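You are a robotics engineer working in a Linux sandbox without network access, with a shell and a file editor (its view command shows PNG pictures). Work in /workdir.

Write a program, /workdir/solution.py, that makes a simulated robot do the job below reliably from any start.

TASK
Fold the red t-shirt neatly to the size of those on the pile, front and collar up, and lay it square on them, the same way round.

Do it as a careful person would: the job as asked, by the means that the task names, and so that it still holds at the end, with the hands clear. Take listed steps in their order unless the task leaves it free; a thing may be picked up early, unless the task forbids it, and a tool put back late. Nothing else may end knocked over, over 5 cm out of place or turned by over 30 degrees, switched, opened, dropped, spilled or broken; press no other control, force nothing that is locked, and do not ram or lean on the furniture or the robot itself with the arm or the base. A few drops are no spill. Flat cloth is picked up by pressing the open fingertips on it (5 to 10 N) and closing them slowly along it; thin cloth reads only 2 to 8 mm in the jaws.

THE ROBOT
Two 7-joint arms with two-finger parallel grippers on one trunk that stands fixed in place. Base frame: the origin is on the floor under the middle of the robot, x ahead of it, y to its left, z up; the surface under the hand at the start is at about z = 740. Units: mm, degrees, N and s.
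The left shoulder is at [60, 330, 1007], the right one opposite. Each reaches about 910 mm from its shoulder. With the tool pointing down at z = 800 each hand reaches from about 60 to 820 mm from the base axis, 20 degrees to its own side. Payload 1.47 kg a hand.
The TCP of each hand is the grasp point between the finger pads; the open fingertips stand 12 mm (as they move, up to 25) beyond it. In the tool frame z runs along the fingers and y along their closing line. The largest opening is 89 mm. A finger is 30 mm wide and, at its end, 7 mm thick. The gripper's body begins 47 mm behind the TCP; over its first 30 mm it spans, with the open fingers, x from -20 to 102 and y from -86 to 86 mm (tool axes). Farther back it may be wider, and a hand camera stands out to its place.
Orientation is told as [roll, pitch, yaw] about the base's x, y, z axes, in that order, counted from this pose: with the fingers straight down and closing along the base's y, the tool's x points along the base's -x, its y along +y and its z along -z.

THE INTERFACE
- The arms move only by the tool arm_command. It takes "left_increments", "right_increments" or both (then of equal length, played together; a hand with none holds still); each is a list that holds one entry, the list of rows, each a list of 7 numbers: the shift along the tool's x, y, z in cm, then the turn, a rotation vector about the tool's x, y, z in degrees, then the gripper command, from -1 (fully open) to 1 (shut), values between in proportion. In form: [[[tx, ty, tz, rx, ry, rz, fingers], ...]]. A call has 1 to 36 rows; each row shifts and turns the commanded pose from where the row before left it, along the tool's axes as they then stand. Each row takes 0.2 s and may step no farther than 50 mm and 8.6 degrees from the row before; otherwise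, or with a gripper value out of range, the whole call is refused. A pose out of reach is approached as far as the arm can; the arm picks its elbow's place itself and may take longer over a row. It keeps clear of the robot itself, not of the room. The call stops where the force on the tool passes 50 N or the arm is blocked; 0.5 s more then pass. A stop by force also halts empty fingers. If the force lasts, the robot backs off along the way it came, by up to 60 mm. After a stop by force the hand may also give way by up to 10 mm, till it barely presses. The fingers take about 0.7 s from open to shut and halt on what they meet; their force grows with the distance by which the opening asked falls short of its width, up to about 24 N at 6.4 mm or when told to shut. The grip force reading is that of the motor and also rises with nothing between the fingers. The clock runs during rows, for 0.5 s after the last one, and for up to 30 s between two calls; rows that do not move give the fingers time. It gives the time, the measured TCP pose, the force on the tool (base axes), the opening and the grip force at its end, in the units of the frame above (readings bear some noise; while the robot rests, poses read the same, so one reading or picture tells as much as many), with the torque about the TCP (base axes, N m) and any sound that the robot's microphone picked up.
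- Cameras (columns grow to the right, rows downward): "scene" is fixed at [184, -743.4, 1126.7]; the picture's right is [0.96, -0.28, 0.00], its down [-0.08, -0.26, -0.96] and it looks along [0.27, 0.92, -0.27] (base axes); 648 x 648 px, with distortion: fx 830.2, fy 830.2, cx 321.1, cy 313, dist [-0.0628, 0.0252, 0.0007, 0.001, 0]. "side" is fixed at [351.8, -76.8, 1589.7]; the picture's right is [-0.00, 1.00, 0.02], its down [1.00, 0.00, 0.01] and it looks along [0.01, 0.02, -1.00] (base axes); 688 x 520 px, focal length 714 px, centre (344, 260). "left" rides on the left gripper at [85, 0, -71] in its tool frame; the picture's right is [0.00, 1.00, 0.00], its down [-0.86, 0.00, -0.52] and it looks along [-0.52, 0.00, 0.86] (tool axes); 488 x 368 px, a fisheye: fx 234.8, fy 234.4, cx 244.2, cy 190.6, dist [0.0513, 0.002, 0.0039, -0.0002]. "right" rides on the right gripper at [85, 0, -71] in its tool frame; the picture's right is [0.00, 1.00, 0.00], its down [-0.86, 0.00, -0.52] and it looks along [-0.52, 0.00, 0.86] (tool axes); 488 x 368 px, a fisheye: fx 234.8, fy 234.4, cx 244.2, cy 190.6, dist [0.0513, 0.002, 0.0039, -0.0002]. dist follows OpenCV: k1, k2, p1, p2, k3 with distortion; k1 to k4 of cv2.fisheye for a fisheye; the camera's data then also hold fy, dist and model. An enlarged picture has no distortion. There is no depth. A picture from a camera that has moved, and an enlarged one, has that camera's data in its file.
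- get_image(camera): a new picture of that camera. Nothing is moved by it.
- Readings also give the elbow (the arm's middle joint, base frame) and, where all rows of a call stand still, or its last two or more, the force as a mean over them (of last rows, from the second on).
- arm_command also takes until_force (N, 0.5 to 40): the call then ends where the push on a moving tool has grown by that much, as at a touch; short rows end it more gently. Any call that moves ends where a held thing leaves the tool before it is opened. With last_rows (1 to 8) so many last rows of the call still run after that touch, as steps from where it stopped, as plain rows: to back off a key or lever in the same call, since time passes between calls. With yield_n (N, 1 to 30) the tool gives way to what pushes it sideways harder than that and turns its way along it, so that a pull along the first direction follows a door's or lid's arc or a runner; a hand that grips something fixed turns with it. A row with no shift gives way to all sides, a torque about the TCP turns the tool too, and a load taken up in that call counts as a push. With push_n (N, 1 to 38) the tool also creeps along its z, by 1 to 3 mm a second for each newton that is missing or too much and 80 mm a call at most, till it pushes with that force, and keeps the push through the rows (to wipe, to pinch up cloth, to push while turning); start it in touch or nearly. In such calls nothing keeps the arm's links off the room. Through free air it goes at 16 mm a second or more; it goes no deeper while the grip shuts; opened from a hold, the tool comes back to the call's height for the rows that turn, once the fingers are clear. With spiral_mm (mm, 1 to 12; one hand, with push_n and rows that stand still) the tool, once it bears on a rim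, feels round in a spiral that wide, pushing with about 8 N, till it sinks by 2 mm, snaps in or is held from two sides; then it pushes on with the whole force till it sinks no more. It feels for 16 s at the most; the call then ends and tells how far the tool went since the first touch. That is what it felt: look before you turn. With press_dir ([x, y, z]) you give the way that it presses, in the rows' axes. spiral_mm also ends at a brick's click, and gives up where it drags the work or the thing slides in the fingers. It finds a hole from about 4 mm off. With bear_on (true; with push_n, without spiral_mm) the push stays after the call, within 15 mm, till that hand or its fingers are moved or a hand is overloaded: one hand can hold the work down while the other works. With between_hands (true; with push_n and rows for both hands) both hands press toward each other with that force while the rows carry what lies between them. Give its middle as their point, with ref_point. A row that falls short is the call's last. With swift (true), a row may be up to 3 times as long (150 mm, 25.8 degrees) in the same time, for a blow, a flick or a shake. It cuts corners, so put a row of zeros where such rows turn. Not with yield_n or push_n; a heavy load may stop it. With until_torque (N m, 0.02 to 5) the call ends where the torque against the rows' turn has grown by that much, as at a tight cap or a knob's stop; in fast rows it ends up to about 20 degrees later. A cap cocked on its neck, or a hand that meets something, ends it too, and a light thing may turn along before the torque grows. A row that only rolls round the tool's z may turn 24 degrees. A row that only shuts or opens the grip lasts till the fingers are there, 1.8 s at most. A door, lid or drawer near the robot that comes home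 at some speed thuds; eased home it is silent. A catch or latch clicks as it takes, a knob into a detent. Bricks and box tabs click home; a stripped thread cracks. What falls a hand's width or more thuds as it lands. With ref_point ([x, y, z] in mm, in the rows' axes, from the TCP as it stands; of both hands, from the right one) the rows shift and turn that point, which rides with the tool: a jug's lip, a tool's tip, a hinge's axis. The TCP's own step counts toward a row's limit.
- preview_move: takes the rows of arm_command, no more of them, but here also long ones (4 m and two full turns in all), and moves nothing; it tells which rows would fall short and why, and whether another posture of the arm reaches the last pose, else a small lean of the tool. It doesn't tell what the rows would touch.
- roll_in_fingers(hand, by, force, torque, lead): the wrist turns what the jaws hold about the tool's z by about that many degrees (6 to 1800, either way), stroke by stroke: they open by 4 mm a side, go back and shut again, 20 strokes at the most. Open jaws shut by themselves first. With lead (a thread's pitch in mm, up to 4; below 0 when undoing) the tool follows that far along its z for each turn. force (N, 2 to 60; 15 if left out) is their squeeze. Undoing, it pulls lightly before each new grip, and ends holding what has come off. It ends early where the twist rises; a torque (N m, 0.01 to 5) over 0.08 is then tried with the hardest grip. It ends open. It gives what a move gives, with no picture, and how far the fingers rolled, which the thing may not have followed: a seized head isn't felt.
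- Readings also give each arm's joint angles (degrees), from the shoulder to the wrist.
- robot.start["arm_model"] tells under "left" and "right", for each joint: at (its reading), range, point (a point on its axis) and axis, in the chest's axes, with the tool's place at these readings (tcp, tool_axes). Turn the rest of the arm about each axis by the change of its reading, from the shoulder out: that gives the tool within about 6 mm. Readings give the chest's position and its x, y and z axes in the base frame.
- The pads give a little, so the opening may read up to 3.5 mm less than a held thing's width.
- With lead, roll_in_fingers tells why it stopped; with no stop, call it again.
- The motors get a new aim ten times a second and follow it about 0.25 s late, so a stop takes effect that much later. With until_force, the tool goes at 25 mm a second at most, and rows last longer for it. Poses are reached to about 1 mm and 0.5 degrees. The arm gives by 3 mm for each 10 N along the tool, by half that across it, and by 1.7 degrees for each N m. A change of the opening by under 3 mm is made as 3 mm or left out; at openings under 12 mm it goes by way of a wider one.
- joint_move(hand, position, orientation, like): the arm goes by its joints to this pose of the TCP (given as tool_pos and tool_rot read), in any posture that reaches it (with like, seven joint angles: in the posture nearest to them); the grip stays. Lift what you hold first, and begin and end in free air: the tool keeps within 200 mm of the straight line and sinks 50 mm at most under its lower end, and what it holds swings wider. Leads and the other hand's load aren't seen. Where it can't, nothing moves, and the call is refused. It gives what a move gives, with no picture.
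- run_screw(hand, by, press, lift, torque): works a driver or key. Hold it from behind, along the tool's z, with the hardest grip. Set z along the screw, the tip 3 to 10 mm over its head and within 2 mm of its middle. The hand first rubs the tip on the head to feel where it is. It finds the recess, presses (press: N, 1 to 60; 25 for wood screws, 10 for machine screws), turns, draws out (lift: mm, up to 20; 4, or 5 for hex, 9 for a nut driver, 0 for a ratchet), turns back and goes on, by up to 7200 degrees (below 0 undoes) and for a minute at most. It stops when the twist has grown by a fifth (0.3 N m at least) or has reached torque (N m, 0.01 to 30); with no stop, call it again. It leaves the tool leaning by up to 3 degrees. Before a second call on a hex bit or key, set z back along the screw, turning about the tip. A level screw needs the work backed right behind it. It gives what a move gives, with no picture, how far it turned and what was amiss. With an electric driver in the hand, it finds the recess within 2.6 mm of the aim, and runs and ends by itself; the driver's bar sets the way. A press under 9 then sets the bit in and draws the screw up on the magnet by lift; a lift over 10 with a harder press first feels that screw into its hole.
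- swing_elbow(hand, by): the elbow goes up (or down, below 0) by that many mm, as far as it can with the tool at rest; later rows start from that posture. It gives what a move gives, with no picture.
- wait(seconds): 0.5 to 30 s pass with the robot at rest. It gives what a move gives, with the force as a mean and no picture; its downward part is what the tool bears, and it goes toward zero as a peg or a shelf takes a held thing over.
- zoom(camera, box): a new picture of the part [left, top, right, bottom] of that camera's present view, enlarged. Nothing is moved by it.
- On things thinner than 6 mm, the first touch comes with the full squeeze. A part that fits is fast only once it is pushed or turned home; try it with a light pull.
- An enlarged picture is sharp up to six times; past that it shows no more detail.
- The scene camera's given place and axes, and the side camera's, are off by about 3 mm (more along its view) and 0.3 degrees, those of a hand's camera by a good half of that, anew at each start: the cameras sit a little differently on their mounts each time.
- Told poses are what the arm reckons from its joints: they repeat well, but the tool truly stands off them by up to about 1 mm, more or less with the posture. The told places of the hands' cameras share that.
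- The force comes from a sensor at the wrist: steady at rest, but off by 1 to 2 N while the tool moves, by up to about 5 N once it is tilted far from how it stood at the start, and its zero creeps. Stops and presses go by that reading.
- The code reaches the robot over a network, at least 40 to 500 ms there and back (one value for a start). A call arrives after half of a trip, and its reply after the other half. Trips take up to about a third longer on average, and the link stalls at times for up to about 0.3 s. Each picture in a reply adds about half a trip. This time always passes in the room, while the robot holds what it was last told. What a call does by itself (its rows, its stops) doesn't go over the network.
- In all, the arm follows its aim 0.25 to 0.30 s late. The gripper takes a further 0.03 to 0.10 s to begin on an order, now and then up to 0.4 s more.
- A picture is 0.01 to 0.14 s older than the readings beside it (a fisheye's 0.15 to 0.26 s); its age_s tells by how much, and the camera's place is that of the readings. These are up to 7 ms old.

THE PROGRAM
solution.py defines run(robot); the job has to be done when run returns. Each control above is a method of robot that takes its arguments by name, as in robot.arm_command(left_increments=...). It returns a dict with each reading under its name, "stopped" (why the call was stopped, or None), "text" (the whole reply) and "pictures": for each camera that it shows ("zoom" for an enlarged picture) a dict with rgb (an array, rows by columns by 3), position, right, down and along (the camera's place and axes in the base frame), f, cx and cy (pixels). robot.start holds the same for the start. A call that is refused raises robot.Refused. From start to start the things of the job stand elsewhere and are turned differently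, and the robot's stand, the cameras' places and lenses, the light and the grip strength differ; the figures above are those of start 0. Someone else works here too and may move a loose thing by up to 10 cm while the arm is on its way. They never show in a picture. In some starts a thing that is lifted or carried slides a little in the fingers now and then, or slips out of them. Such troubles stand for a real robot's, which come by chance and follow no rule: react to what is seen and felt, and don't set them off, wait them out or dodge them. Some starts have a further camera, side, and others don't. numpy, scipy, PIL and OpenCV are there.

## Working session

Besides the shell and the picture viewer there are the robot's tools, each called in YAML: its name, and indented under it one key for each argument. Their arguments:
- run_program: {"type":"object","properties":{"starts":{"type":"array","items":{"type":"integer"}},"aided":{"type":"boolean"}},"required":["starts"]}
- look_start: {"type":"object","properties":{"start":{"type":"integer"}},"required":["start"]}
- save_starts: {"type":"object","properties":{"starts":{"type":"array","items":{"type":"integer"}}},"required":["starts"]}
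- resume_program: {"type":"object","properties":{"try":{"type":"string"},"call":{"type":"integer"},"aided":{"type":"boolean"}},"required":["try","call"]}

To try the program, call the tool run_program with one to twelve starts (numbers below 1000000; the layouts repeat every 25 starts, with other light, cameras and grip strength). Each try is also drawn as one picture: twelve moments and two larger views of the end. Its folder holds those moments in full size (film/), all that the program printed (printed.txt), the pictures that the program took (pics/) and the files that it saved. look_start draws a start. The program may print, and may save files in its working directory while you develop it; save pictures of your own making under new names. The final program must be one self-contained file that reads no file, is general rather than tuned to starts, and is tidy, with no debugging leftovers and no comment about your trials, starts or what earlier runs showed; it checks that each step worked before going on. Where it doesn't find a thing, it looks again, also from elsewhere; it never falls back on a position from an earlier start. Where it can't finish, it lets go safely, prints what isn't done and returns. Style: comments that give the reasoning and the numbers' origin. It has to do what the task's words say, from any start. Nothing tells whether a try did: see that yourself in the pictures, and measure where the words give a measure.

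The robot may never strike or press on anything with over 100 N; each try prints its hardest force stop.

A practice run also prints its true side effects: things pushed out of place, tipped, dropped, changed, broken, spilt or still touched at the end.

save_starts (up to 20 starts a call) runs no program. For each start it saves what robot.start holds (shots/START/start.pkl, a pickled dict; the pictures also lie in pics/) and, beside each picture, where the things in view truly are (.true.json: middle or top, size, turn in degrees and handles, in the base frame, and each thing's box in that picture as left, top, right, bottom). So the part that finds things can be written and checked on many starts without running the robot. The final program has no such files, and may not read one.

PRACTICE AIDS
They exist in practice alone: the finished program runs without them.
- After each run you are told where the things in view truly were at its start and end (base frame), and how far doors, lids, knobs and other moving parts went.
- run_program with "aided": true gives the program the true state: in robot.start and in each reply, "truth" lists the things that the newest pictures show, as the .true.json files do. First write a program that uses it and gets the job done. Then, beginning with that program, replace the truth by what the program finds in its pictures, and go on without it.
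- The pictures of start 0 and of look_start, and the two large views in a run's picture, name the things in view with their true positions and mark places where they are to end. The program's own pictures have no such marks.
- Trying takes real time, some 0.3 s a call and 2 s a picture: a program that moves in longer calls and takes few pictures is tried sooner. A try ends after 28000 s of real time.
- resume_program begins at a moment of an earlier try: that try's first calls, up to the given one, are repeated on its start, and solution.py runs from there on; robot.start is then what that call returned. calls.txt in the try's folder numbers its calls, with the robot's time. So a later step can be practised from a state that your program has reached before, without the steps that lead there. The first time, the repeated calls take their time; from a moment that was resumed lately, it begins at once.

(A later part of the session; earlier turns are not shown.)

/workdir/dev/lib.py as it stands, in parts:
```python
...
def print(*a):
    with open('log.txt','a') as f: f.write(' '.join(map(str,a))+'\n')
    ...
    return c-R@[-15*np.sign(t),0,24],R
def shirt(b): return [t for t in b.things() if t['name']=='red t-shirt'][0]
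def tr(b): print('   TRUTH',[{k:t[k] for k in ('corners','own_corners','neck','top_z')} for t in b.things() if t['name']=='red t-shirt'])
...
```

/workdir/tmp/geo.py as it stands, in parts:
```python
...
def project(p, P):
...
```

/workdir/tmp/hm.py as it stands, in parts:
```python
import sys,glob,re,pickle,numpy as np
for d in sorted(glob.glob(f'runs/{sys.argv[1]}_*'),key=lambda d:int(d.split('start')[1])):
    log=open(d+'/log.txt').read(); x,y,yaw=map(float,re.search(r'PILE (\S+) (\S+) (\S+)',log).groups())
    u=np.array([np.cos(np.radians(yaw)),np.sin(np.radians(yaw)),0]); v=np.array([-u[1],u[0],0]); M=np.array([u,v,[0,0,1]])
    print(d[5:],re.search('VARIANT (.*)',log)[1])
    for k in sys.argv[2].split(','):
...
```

View /workdir/tmp/o.png

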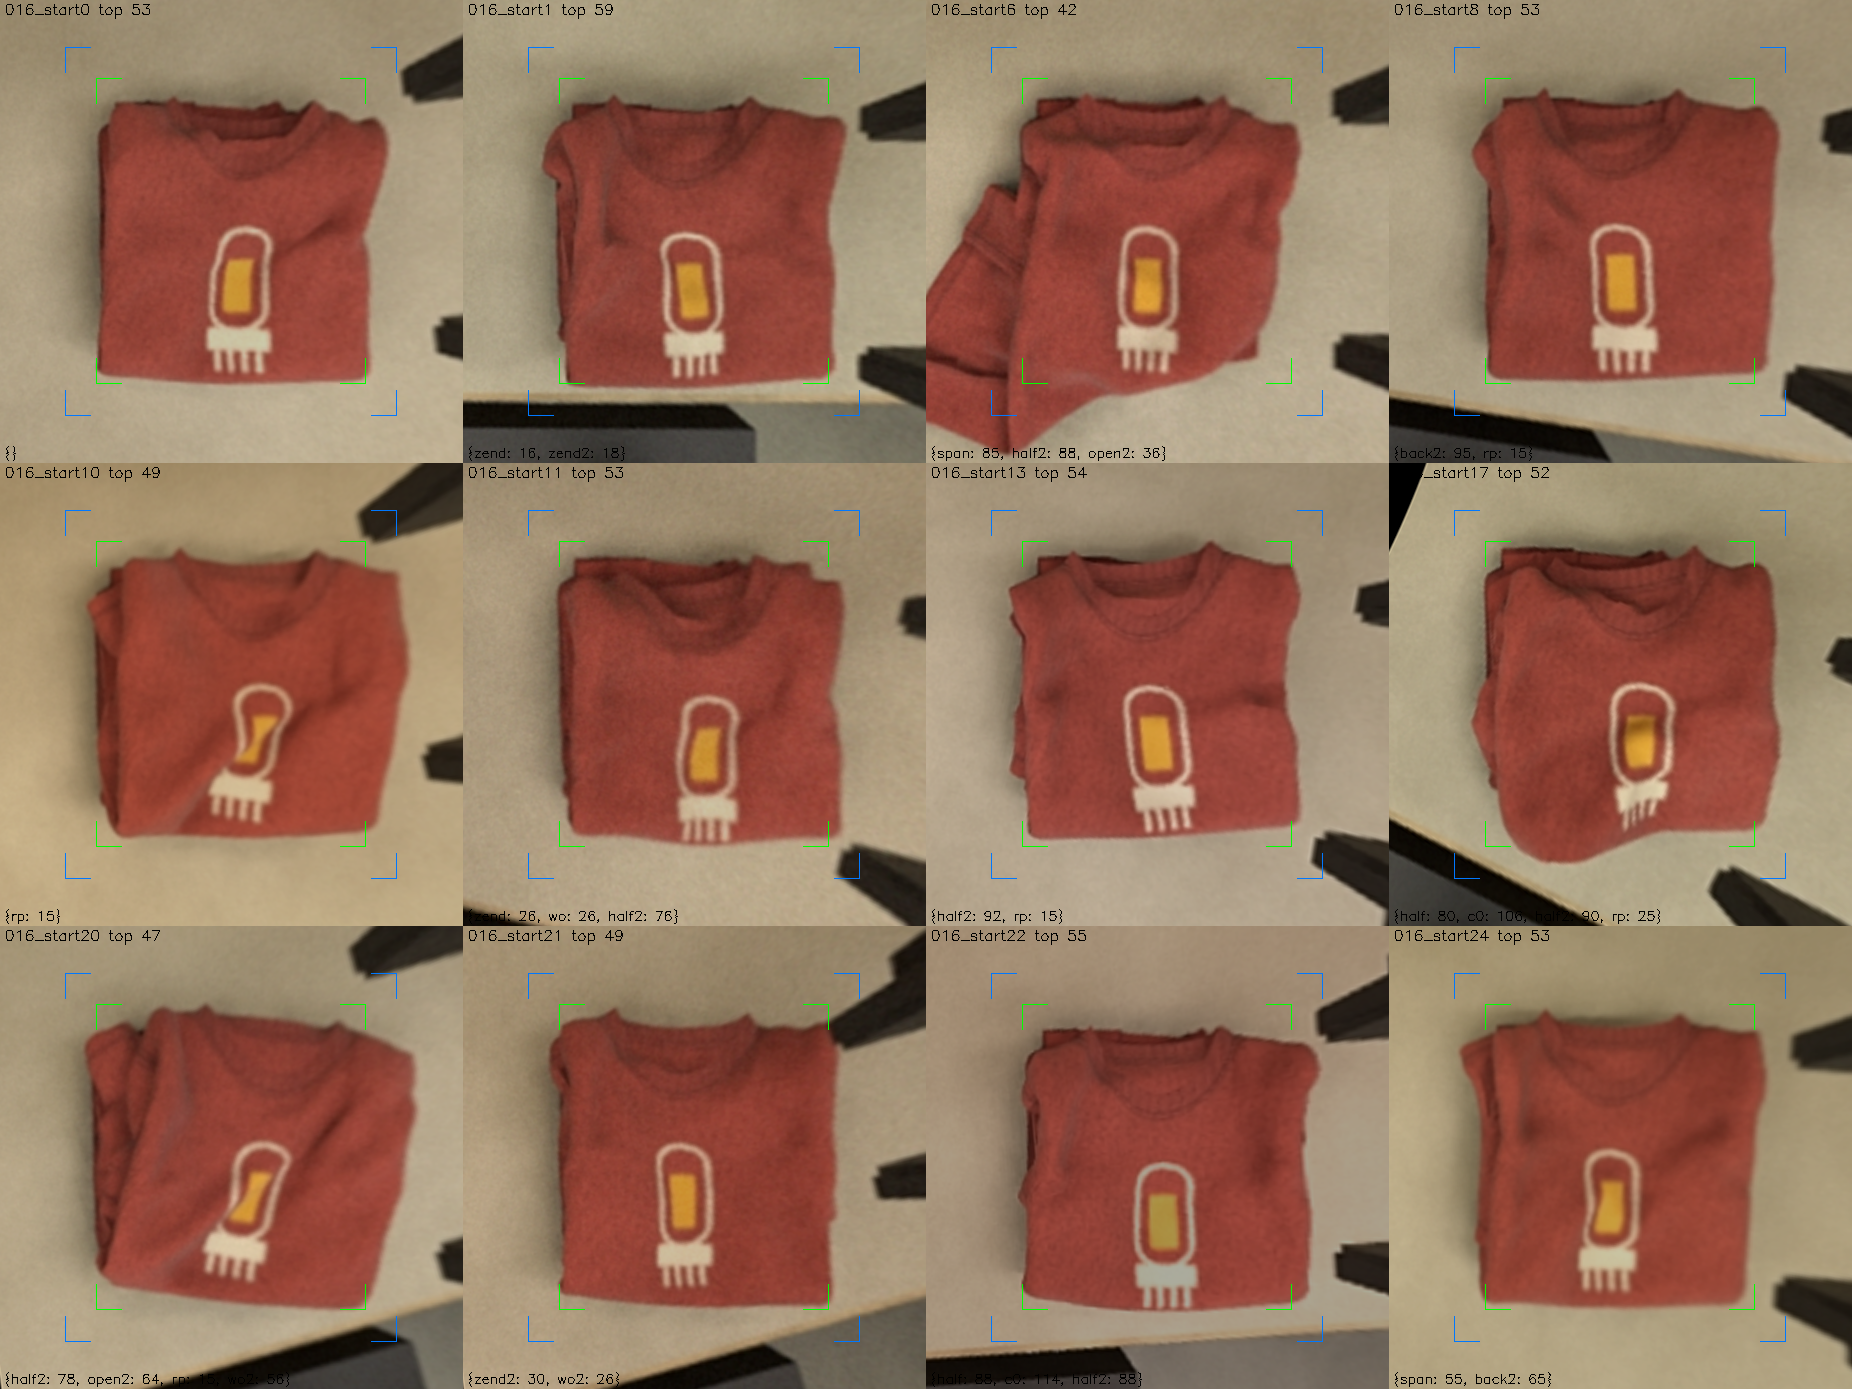

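```bash
cd /workdir; cat > tmp/finc.py <<'E'
import sys,glob,re; sys.path.insert(0,'tmp')
from geo import *; import pickle
ims=[]; res=.8
for d in sorted(glob.glob(f'runs/{sys.argv[1]}_*'),key=lambda d:int(d.split('start')[1])):
    fs=sorted(glob.glob(d+'/snap_*_c.pkl'))
    if not fs: continue
    s=pickle.load(open(fs[-1],'rb')); log=open(d+'/log.txt').read(); x,y,yaw=480,20,0
    u=np.array([np.cos(np.radians(yaw)),np.sin(np.radians(yaw)),0]); v=np.array([-u[1],u[0],0])
    A,C=np.meshgrid(np.arange(185,-185,-res),np.arange(185,-185,-res),indexing='ij'); P=np.array([x,y,762])+A[...,None]*u+C[...,None]*v
    p=s['pics']['right']; U,V,ok=project(p,P); im=cv2.remap(p['rgb'],U.astype('f4'),V.astype('f4'),cv2.INTER_CUBIC)
    im=np.clip(im*(150/np.median(im[200:260,200:260,0])),0,255).astype('u1')
    for m,col in ((0,(0,255,0)),(25,(0,120,255))):
        for sa in (1,-1):
            for sc in (1,-1):
                q=lambda a,c:(int((185-c)/res),int((185-a)/res)); a,c=sa*(122+m),sc*(107.5+m)
                cv2.line(im,q(a,c),q(a-sa*20,c),col,1); cv2.line(im,q(a,c),q(a,c-sc*20),col,1)
    t=[t for t in (s['truth']['things'] if isinstance(s['truth'],dict) else s['truth']) if t['name']=='red t-shirt'][0]
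    cv2.putText(im,d[5:]+f" top {t['top_z']-740:.0f}",(4,14),0,.5,(0,0,0),1); cv2.putText(im,re.search('VARIANT (.*)',log)[1].replace("'",''),(4,im.shape[0]-6),0,.45,(0,0,0),1); ims.append(im)
    cs=(np.array(t['corners'])-[x,y,0]); print(d[5:],'corners',[(int(c@u),int(c@v)) for c in cs],'neck',[int((np.array(t['neck'])-[x,y,0])@k) for k in (u,v)],'top',t['top_z']-740)
while len(ims)%4: ims.append(ims[0]*0)
cv2.imwrite('tmp/o.png',np.vstack([np.hstack(ims[i:i+4]) for i in range(0,len(ims),4)])[:,:,::-1])
E
python tmp/finc.py 016; cat tmp/m2.py; cat tmp/geo.py
```

```text
016_start0 corners [(-116, 107), (-124, -105), (95, -107), (92, 112)] neck [106, -3] top 44.0
016_start1 corners [(-113, 101), (-117, -101), (101, -113), (102, 117)] neck [109, -8] top 42.0
016_start6 corners [(-116, 106), (-114, -108), (107, -108), (109, 116)] neck [101, 6] top 42.0
016_start8 corners [(-119, 109), (-120, -94), (92, -105), (99, 113)] neck [106, 2] top 44.0
016_start10 corners [(-122, 109), (-115, -104), (94, -110), (89, 136)] neck [103, 4] top 44.0
016_start11 corners [(-107, 104), (-111, -105), (112, -110), (103, 103)] neck [106, 3] top 48.0
016_start13 corners [(-117, 106), (-119, -104), (102, -104), (98, 108)] neck [103, -3] top 48.0
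016_start17 corners [(-113, 112), (-123, -100), (98, -111), (94, 127)] neck [104, -5] top 44.0
016_start20 corners [(-121, 101), (-125, -103), (87, -111), (91, 133)] neck [108, 3] top 41.0
016_start21 corners [(-118, 96), (-124, -115), (90, -124), (87, 116)] neck [108, -6] top 39.0
016_start22 corners [(-112, -109), (105, -113), (103, 97), (-101, 111)] neck [109, -2] top 48.0
016_start24 corners [(-114, 106), (-121, -103), (95, -112), (93, 101)] neck [109, -1] top 47.0
import pickle,cv2,glob,numpy as np,sys
# m2.py glob cams ncol
ims=[]
for f in sorted(sum([glob.glob(g) for g in sys.argv[1].split(',')],[])):
    s=pickle.load(open(f,'rb'))
    for c in sys.argv[2].split(','):
        if c not in s['pics']: continue
        im=s['pics'][c]['rgb']; k=min(480/im.shape[1],365/im.shape[0]); im=cv2.resize(im,None,fx=k,fy=k,interpolation=cv2.INTER_AREA); t=np.zeros((365,480,3),np.uint8); t[:im.shape[0],:im.shape[1]]=im; cv2.putText(t,f[5:].replace('/snap','')[:-4]+' '+c,(3,14),0,.5,(0,255,255),1); ims.append(t)
n=int(sys.argv[3]) if len(sys.argv)>3 else 4
while len(ims)%n: ims.append(ims[0]*0)
cv2.imwrite('tmp/s.png',np.vstack([np.hstack(ims[i:i+n]) for i in range(0,len(ims),n)])[:,:,::-1])
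import numpy as np, cv2
def project(p, P):
    d=np.asarray(P,float)-np.asarray(p['position'])
    x=d@np.asarray(p['right']);y=d@np.asarray(p['down']);z=d@np.asarray(p['along'])
    m=p.get('model'); f=p['f']; fy=p.get('fy',f)
    if m=='fisheye':
        r=np.hypot(x,y); th=np.arctan2(r,z); k=p['dist']
        td=th*(1+k[0]*th**2+k[1]*th**4+k[2]*th**6+k[3]*th**8)
        s=td/np.maximum(r,1e-9); a=x*s;b=y*s; ok=th<1.25
    else:
        zz=np.maximum(z,1e-6); a=x/zz;b=y/zz; ok=(z>1)&(a*a+b*b<1)
        if m=='radial':
            k=p['dist']; r2=a*a+b*b; g=1+k[0]*r2+k[1]*r2**2+k[4]*r2**3
            a,b=a*g+2*k[2]*a*b+k[3]*(r2+2*a*a), b*g+k[2]*(r2+2*b*b)+2*k[3]*a*b
    return f*a+p['cx'], fy*b+p['cy'], ok
def ortho(p,z,xr=(100,900),yr=(-750,550),res=1.0):
    xs=np.arange(xr[1],xr[0],-res); ys=np.arange(yr[1],yr[0],-res)
    X,Y=np.meshgrid(xs,ys,indexing='ij')
    u,v,ok=project(p,np.stack([X,Y,np.full_like(X,z)],-1))
    u[~ok]=-9
    return cv2.remap(p['rgb'],u.astype('f4'),v.astype('f4'),cv2.INTER_LINEAR)
def grid(im,xr,yr,res,step=50):
    im=im.copy()
    for x in range(int(np.ceil(xr[0]/step))*step,int(xr[1]),step):
        r=int((xr[1]-x)/res); 
        im[min(r,im.shape[0]-1),::4]=(0,255,255); cv2.putText(im,str(x),(0,r-2),0,.35,(0,0,255),1)
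    for y in range(int(np.ceil(yr[0]/step))*step,int(yr[1]),step):
        c=int((yr[1]-y)/res); im[::4,min(c,im.shape[1]-1)]=(0,255,255); cv2.putText(im,str(y),(c+1,10),0,.35,(0,0,255),1)
    return im
```

View /workdir/tmp/o.png

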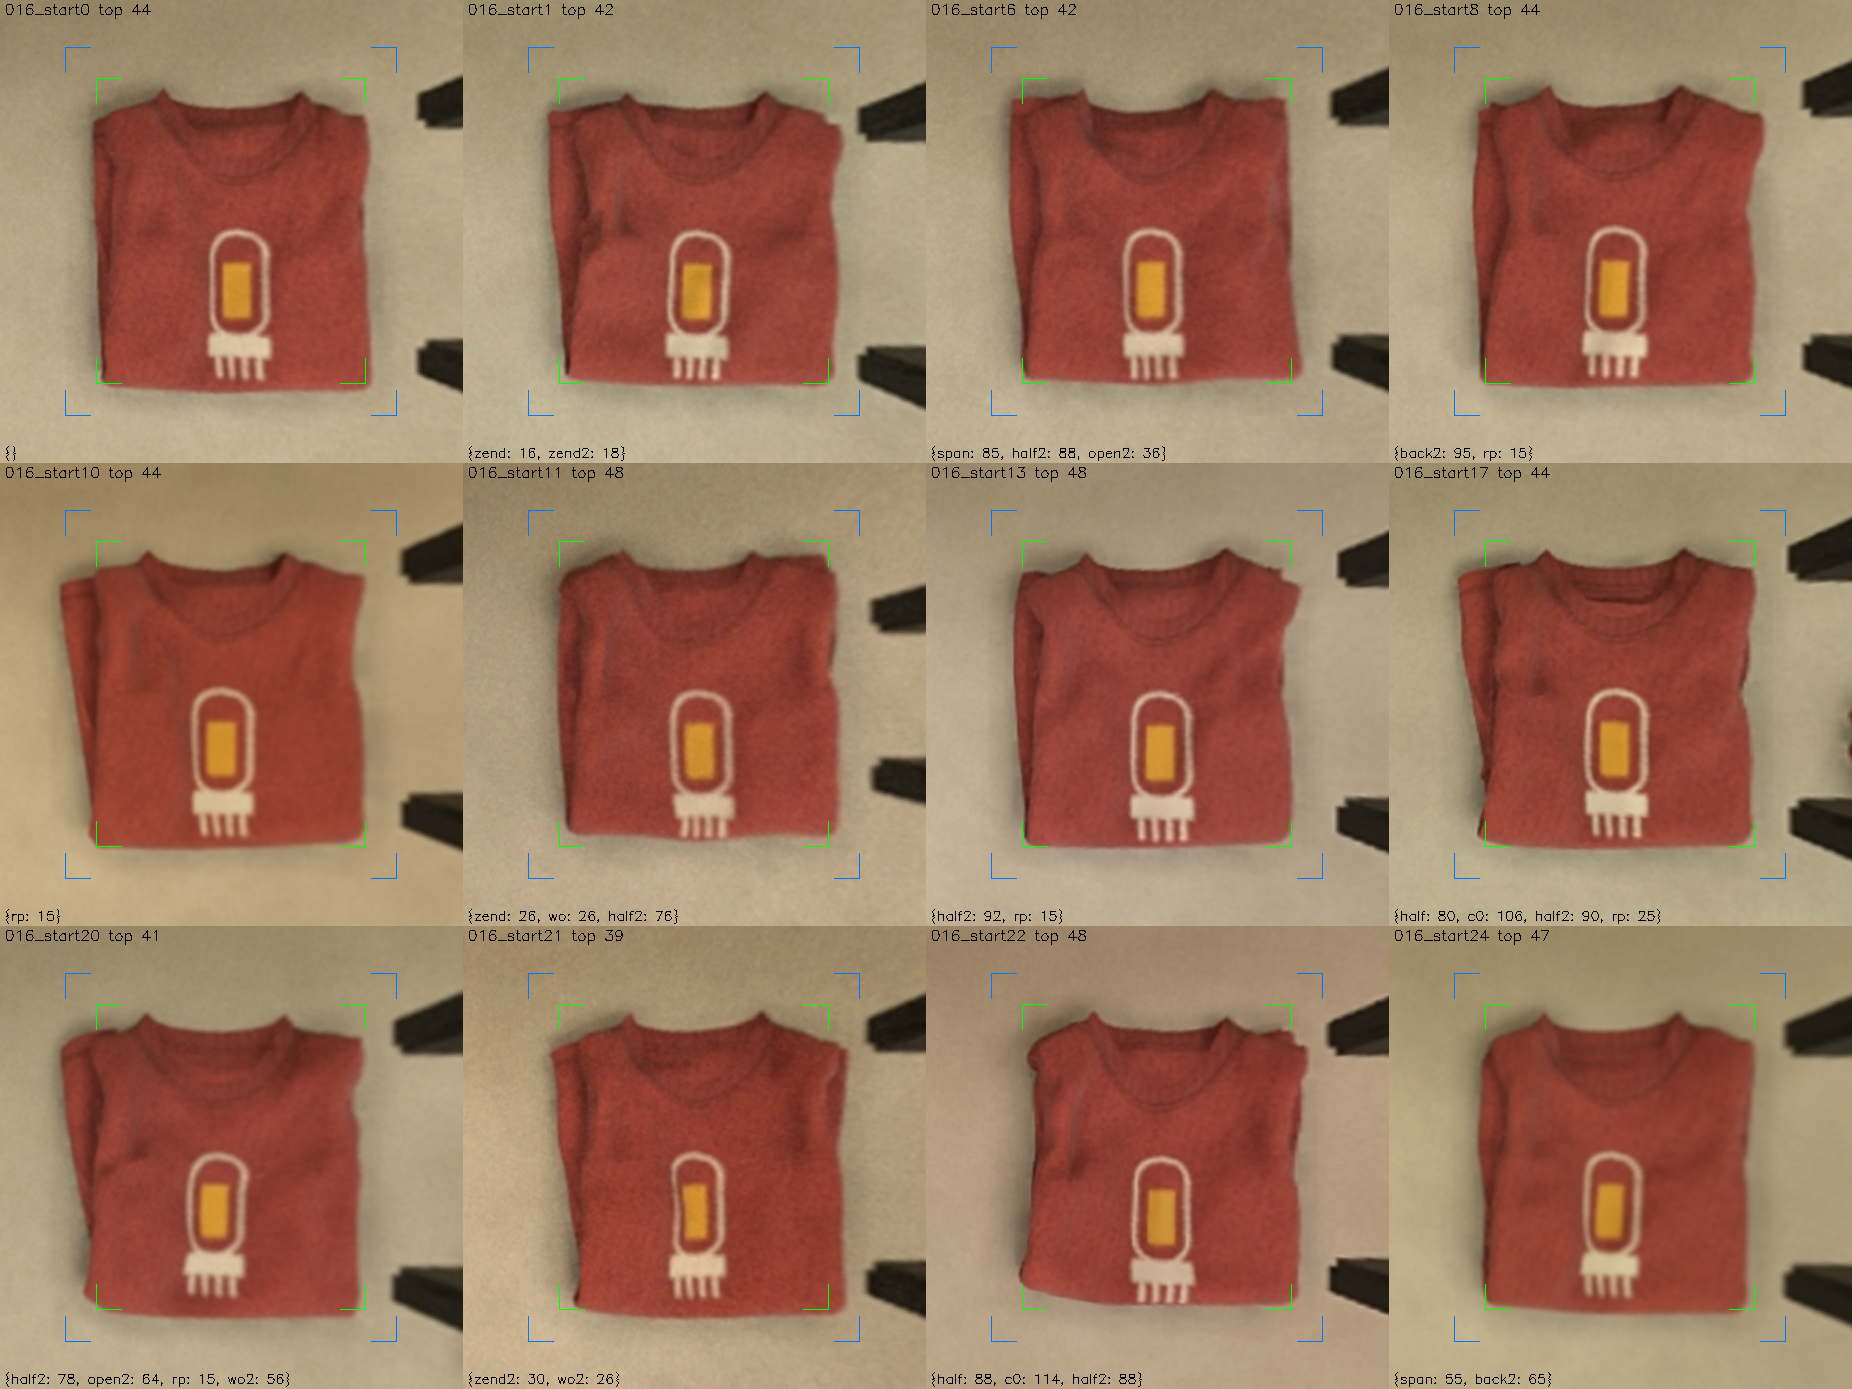

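```bash
cd /workdir; python tmp/m2.py 'runs/016_*/snap_*_e.pkl' left 4; cp tmp/s.png tmp/s1.png; python tmp/m2.py 'runs/016_start0/snap_*_t*.pkl,runs/016_start13/snap_*_t*.pkl,runs/016_start8/snap_*_t*.pkl' scene,right 5; for s in 0 13 8 6 17 20 24 21; do echo $s; grep -A2 -E '^\[(pinch|carry|lay)\]' runs/016_start$s/log.txt | tail -9 | grep -oE '^\[[a-z]+\]|F \[[^]]*\] w [0-9.]+' | tr '\n' ' '; echo; done
```

```text
0
F [-0.1, 7.0, 7.9] w 8.0 [carry] F [-1.0, -6.6, -1.8] w 10.0 F [0.8, 8.4, -0.1] w 6.8 [lay] F [-1.2, -5.9, -3.6] w 9.2 F [-0.2, 8.3, 2.5] w 7.2 
13
F [0.3, 5.4, 8.4] w 8.8 [carry] F [1.4, -10.9, -0.1] w 7.6 F [-1.8, 11.6, -0.9] w 8.4 [lay] F [1.9, -13.2, 0.5] w 7.6 F [-4.0, 13.3, 1.5] w 8.4 
8
F [-0.2, 4.8, 9.3] w 11.6 [carry] F [2.1, -10.5, 1.4] w 9.3 F [-0.6, 12.3, 0.2] w 11.3 [lay] F [4.0, -13.8, 2.4] w 9.3 F [-3.0, 14.5, 1.8] w 11.3 
6
F [-0.3, 2.1, 7.4] w 8.8 [carry] F [-0.2, -1.3, -0.3] w 4.4 F [0.5, 1.3, 0.0] w 4.8 [lay] F [-0.9, -1.9, 0.7] w 4.4 F [0.4, 1.4, 0.7] w 4.8 
17
F [1.2, 2.6, 8.9] w 10.9 [carry] F [5.9, -15.0, -0.4] w 7.0 F [-6.5, 13.7, 0.5] w 9.8 [lay] F [9.0, -18.5, 0.2] w 7.4 F [-12.4, 16.9, 4.8] w 10.1 
20
F [0.2, 6.9, 10.0] w 9.7 [carry] F [-7.8, -25.5, -0.4] w 9.2 F [7.7, 26.8, -0.7] w 9.7 [lay] F [-8.8, -26.0, 0.2] w 9.2 F [8.5, 26.4, -0.8] w 9.7 
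24
F [0.8, 8.2, 6.8] w 8.7 [carry] F [-0.2, -12.2, -0.5] w 9.9 F [0.4, 12.5, 0.1] w 7.5 [lay] F [0.4, -14.4, 0.1] w 9.9 F [-1.6, 14.4, 1.1] w 7.5 
21
F [0.7, 7.5, 5.7] w 11.5 [carry] F [-1.6, -8.2, -0.6] w 7.9 F [2.6, 8.4, -0.3] w 10.8 [lay] F [-1.9, -8.9, -0.3] w 7.9 F [2.2, 9.5, -0.2] w 10.3 
```

View /workdir/tmp/s1.png

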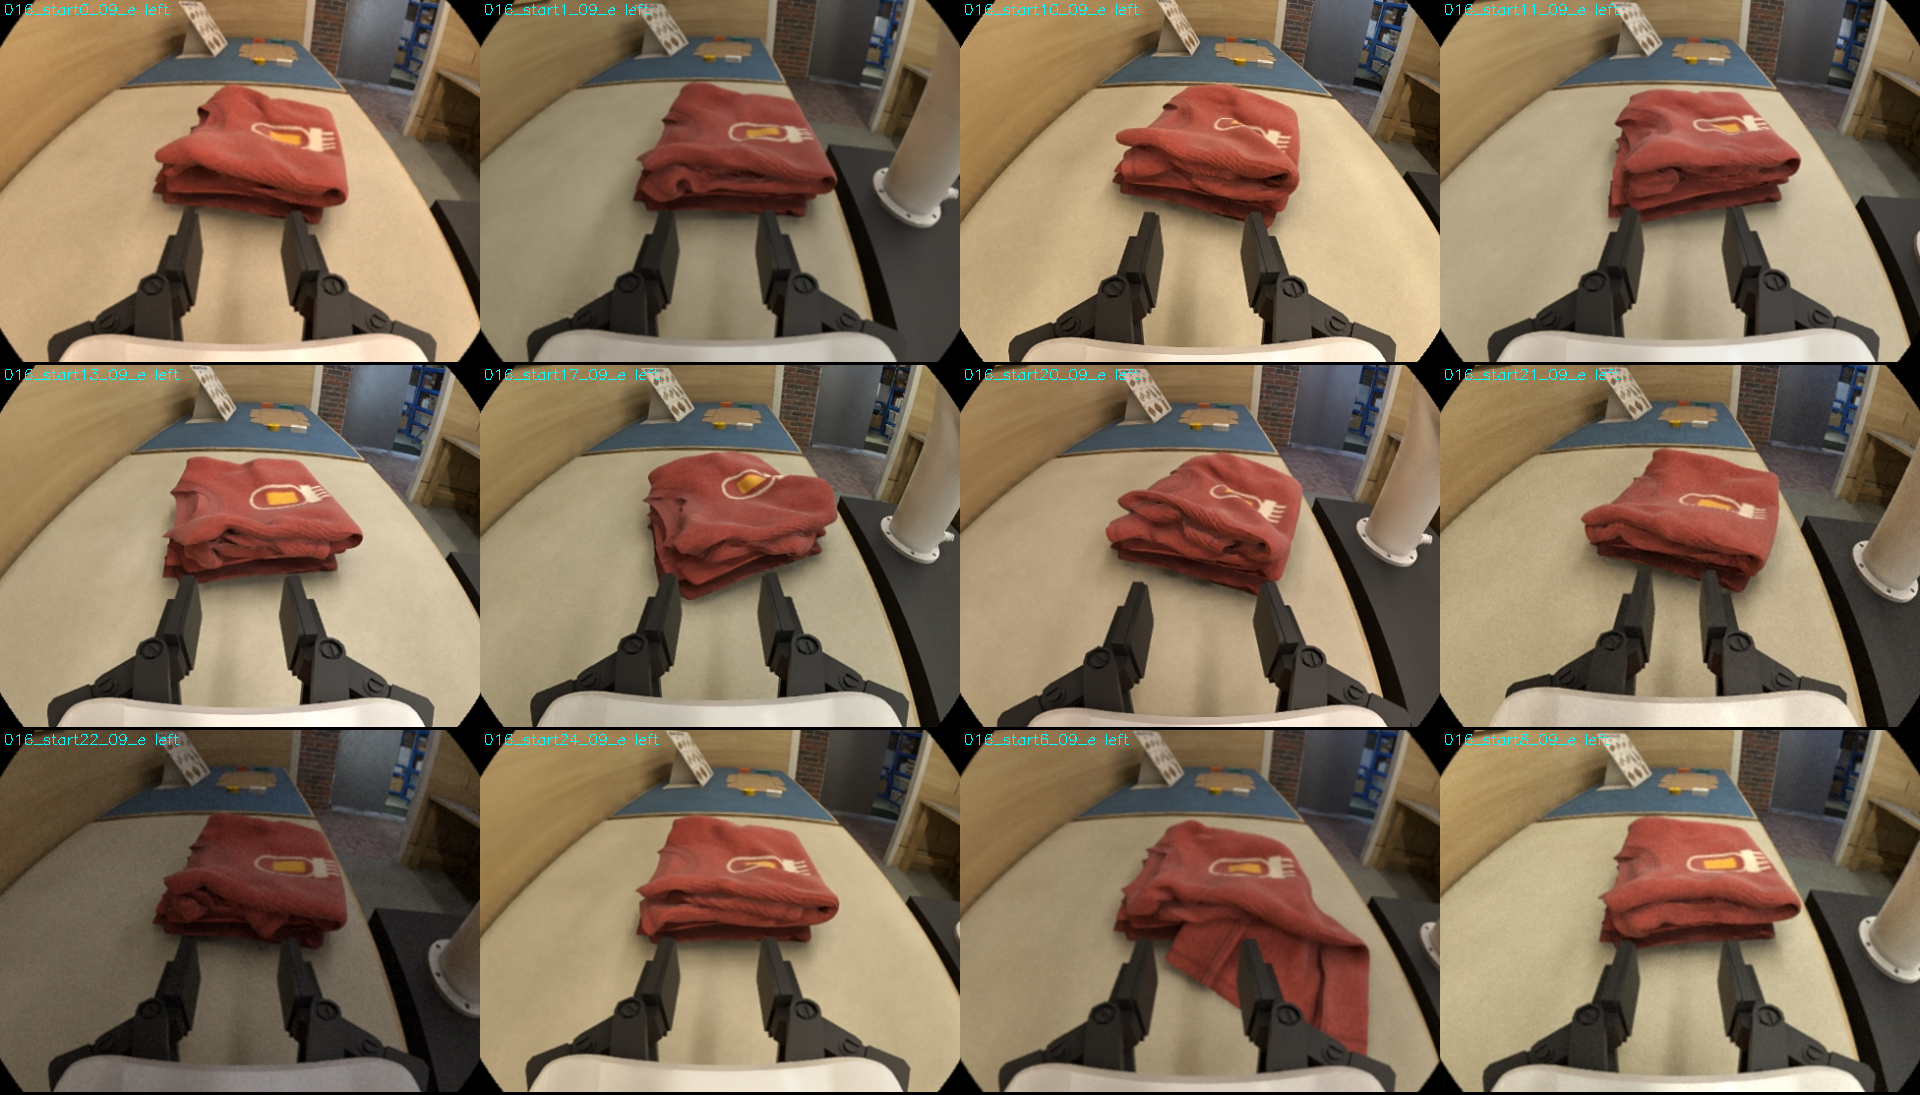

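View /workdir/tmp/s.png

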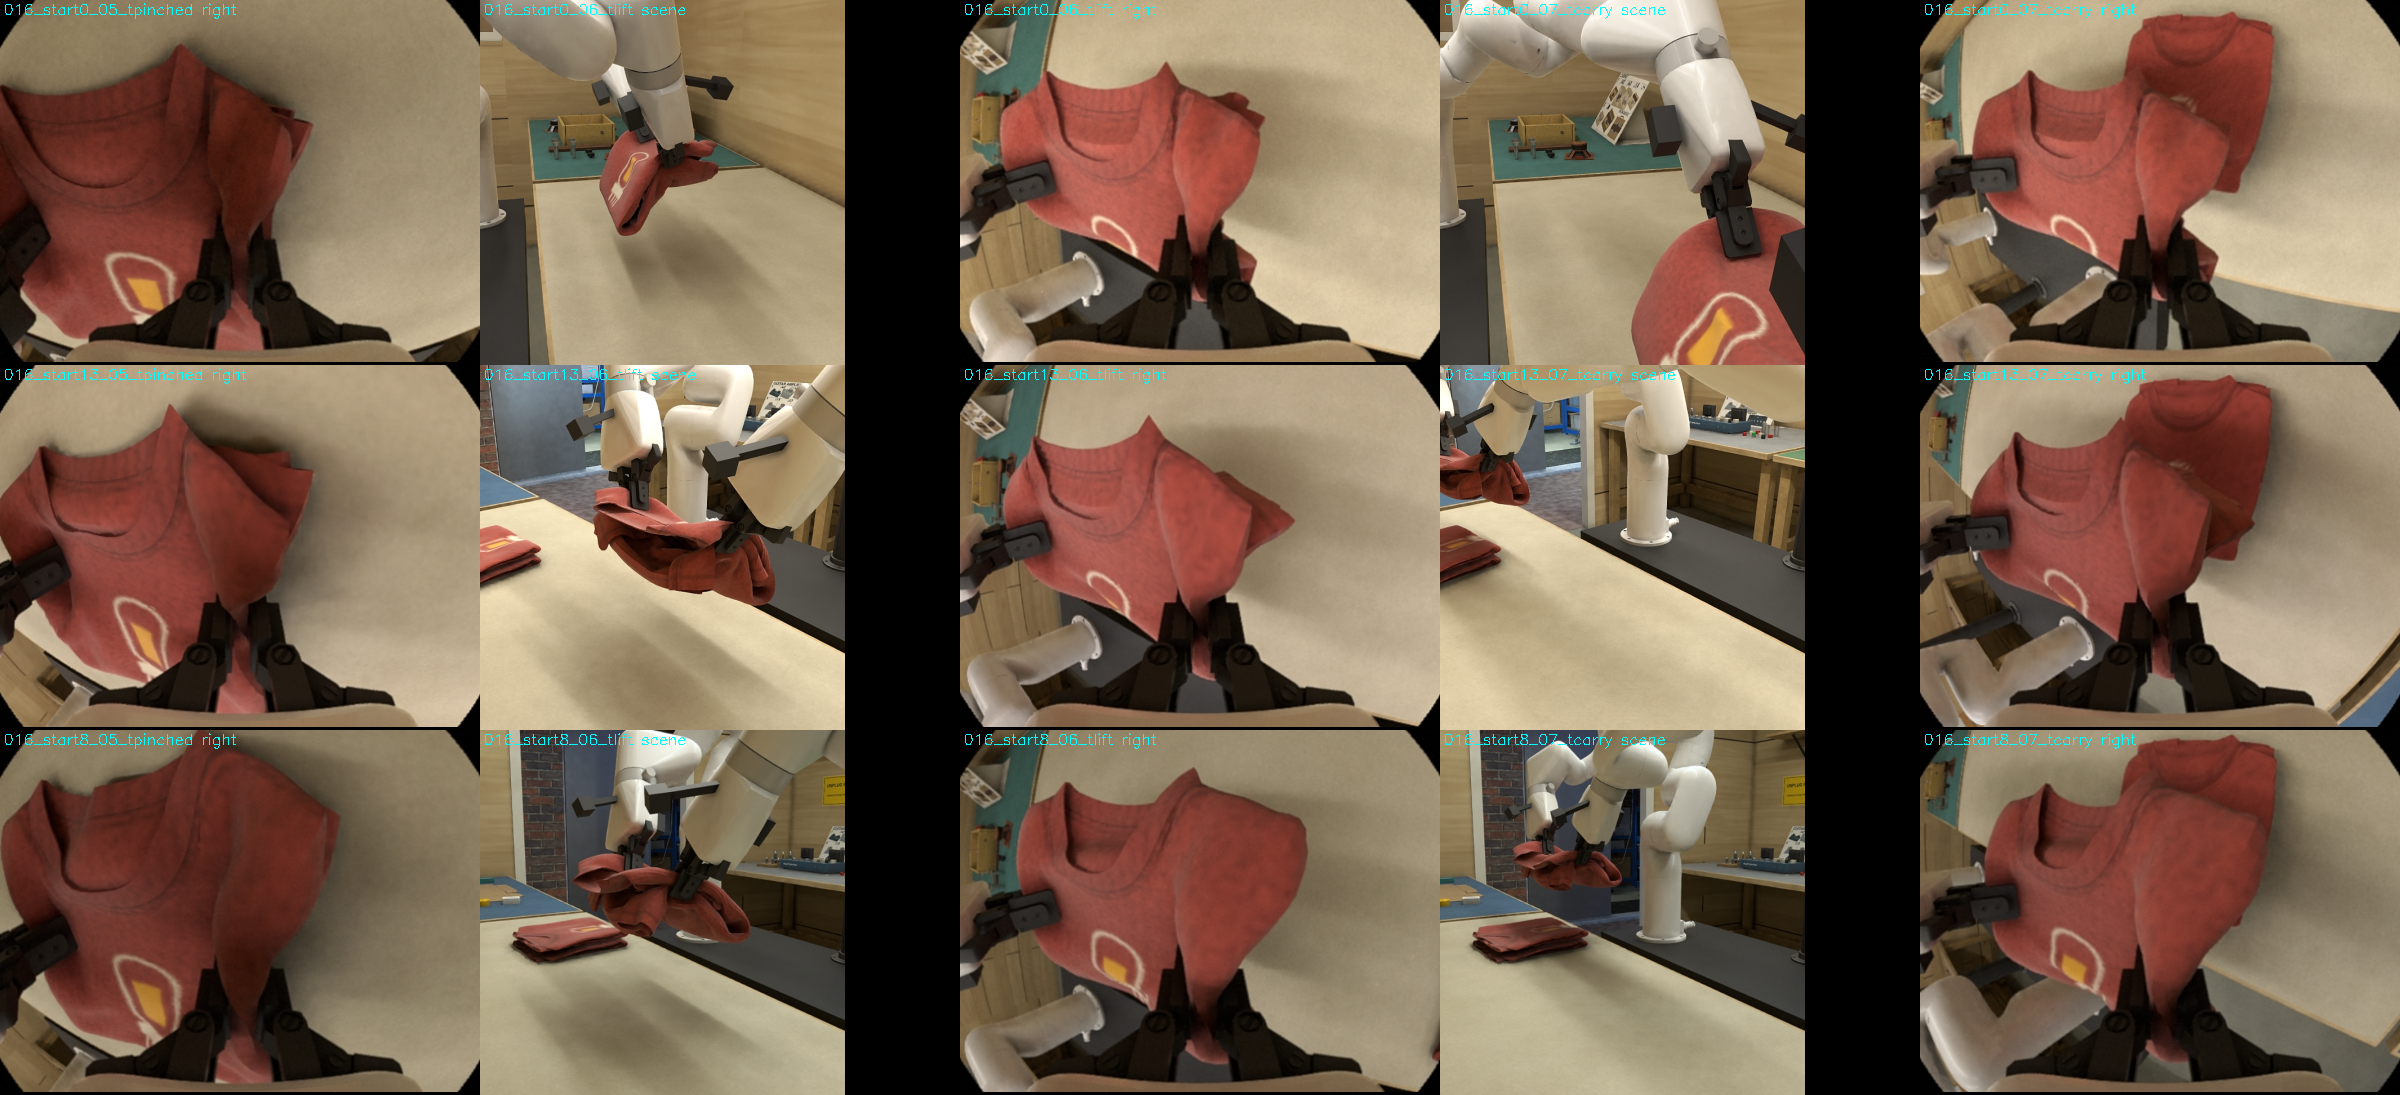

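```bash
cd /workdir; cat tmp/hm.py; python tmp/hm.py 016 b,ccarry,c; cat tmp/mo.py; python tmp/mo.py 'runs/016_*/snap_*_b.pkl' 748 180 800 -260 260 1.3 6
```

```text
import sys,glob,re,pickle,numpy as np
for d in sorted(glob.glob(f'runs/{sys.argv[1]}_*'),key=lambda d:int(d.split('start')[1])):
    log=open(d+'/log.txt').read(); x,y,yaw=map(float,re.search(r'PILE (\S+) (\S+) (\S+)',log).groups())
    u=np.array([np.cos(np.radians(yaw)),np.sin(np.radians(yaw)),0]); v=np.array([-u[1],u[0],0]); M=np.array([u,v,[0,0,1]])
    print(d[5:],re.search('VARIANT (.*)',log)[1])
    for k in sys.argv[2].split(','):
        fs=glob.glob(d+f'/snap_*_{k}.pkl')
        if not fs: continue
        s=pickle.load(open(fs[0],'rb')); t=[t for t in (s['truth']['things'] if isinstance(s['truth'],dict) else s['truth']) if t['name']=='red t-shirt']
        if not t: continue
        t=t[0]; f=lambda p:str((M@(np.array(p)-[x,y,781])).round().astype(int).tolist()).replace(' ','')
        if k=='b': cs=np.array(t['corners'])[:,:2]; cs=cs[np.argsort(cs[:,0])]; print('   strip w',int(np.linalg.norm(cs[0]-cs[1])),int(np.linalg.norm(cs[2]-cs[3])),'hemgap',int(np.linalg.norm(np.subtract(*t['own_corners'][:2])))); continue
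        print('  ',k,'hem',*map(f,t['own_corners'][:2]),'low corners',*map(f,sorted(t['corners'],key=lambda c:c[2] if k=='carry' else -(np.array(c)@u))[:2]),'tcp',f((np.array(s['o']['left_tool_pos'])+s['o']['right_tool_pos'])/2))
016_start0 {}
   strip w 211 195 hemgap 81
   ccarry hem [54,590,-11] [76,505,-10] low corners [159,531,420] [71,448,-3] tcp [67,545,393]
   c hem [41,610,-29] [53,491,-34] low corners [57,436,-28] [28,653,-36] tcp [-87,705,273]
016_start1 {'zend': 16, 'zend2': 18}
   strip w 202 213 hemgap 85
   ccarry hem [244,441,-7] [246,351,-11] low corners [348,380,412] [235,489,3] tcp [255,398,393]
   c hem [247,462,-32] [242,326,-32] low corners [238,515,-34] [237,285,-30] tcp [121,576,273]
016_start6 {'span': 85, 'half2': 88, 'open2': 36}
   strip w 200 211 hemgap 84
   ccarry hem [139,504,-12] [146,400,-11] low corners [241,410,397] [127,560,1] tcp [144,454,393]
   c hem [138,521,-30] [133,387,-26] low corners [134,570,-30] [132,346,-30] tcp [10,632,273]
016_start8 {'back2': 95, 'rp': 15}
   strip w 206 216 hemgap 80
   ccarry hem [299,444,-9] [281,345,-11] low corners [390,361,389] [304,494,2] tcp [292,399,392]
   c hem [290,461,-28] [266,347,-31] low corners [291,514,-32] [250,300,-10] tcp [189,595,273]
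016_start10 {'rp': 15}
   strip w 208 212 hemgap 95
   ccarry hem [-70,513,-5] [-45,405,-9] low corners [35,472,387] [-62,359,-1] tcp [-67,452,393]
   c hem [-109,534,-33] [-66,383,-31] low corners [-62,340,-31] [-130,576,-39] tcp [-242,589,273]
016_start11 {'zend': 26, 'wo': 26, 'half2': 76}
   strip w 215 210 hemgap 94
   ccarry hem [288,526,-12] [272,417,-8] low corners [375,484,402] [329,402,407] tcp [290,475,393]
   c hem [304,535,-30] [271,408,-32] low corners [300,579,-33] [257,370,-30] tcp [204,680,273]
016_start13 {'half2': 92, 'rp': 15}
   strip w 212 209 hemgap 89
   ccarry hem [155,535,-10] [150,434,-10] low corners [251,433,411] [143,584,2] tcp [163,481,393]
   c hem [150,547,-35] [139,431,-33] low corners [162,591,-35] [129,381,-28] tcp [63,679,273]
016_start17 {'half': 80, 'c0': 106, 'half2': 90, 'rp': 25}
   strip w 201 201 hemgap 74
   ccarry hem [361,248,-9] [320,176,-12] low corners [419,167,382] [361,302,1] tcp [336,206,393]
   c hem [364,288,-32] [293,152,-34] low corners [372,330,-32] [268,116,-38] tcp [298,424,273]
016_start20 {'half2': 78, 'open2': 64, 'rp': 15, 'wo2': 56}
   strip w 205 215 hemgap 93
   ccarry hem [114,446,-8] [135,357,-9] low corners [213,407,372] [152,315,-3] tcp [120,389,393]
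   c hem [82,479,-30] [117,315,-33] low corners [121,274,-32] [58,510,-39] tcp [-56,523,273]
016_start21 {'zend2': 30, 'wo2': 26}
   strip w 200 211 hemgap 89
   ccarry hem [85,520,-10] [102,411,-12] low corners [192,472,387] [108,365,-3] tcp [100,466,392]
   c hem [67,526,-35] [103,371,-30] low corners [107,339,-30] [38,568,-37] tcp [-77,599,273]
016_start22 {'half': 88, 'c0': 114, 'half2': 88}
   strip w 221 213 hemgap 117
   ccarry hem [188,570,-8] [205,465,-8] low corners [295,490,399] [200,413,2] tcp [202,512,393]
   c hem [194,578,-33] [192,439,-33] low corners [197,398,-30] [180,607,-37] tcp [57,679,273]
016_start24 {'span': 55, 'back2': 65}
   strip w 208 213 hemgap 93
   ccarry hem [126,492,-7] [124,398,-8] low corners [217,422,371] [105,351,0] tcp [121,438,392]
   c hem [108,502,-36] [95,362,-29] low corners [103,540,-33] [90,328,-33] tcp [1,624,273]
import sys,glob; sys.path.insert(0,'tmp')
from geo import *; import pickle
# mo.py globpattern z x0 x1 y0 y1 res [ncol] : ortho mosaic of both hand cameras per snap
z,x0,x1,y0,y1,res=map(float,sys.argv[2:8]); nc=int(sys.argv[8]) if len(sys.argv)>8 else 4
ims=[]
for f in sorted(sum([glob.glob(g) for g in sys.argv[1].split(',')],[])):
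    s=pickle.load(open(f,'rb')); pics=s['pics']; cams=[c for c in ('left','right') if c in pics]
    xs=np.arange(x1,x0,-res); ys=np.arange(y1,y0,-res); X,Y=np.meshgrid(xs,ys,indexing='ij'); P=np.stack([X,Y,np.full_like(X,z)],-1)
    best=None
    for c in cams:
        p=pics[c]; im=ortho(p,z,(x0,x1),(y0,y1),res); u,v,ok=project(p,P)
        sc=-np.linalg.norm(P-np.array(p['position']),axis=-1)-1e3*(im.max(-1)<55)-1e4*(~ok|(u<0)|(u>487)|(v<0)|(v>300))
        if best is None: best,out=sc,im
        else: out=np.where((sc>best)[...,None],im,out)
    out=grid(out,(x0,x1),(y0,y1),res,100); cv2.putText(out,f.split('runs/')[-1].replace('snap_','')[:-4],(25,out.shape[0]-6),0,.45,(255,255,0),1); ims.append(out)
nc=min(nc,len(ims))
while len(ims)%nc: ims.append(np.zeros_like(ims[0]))
cv2.imwrite('tmp/o.png',np.vstack([np.hstack(ims[i:i+nc]) for i in range(0,len(ims),nc)])[:,:,::-1])
```

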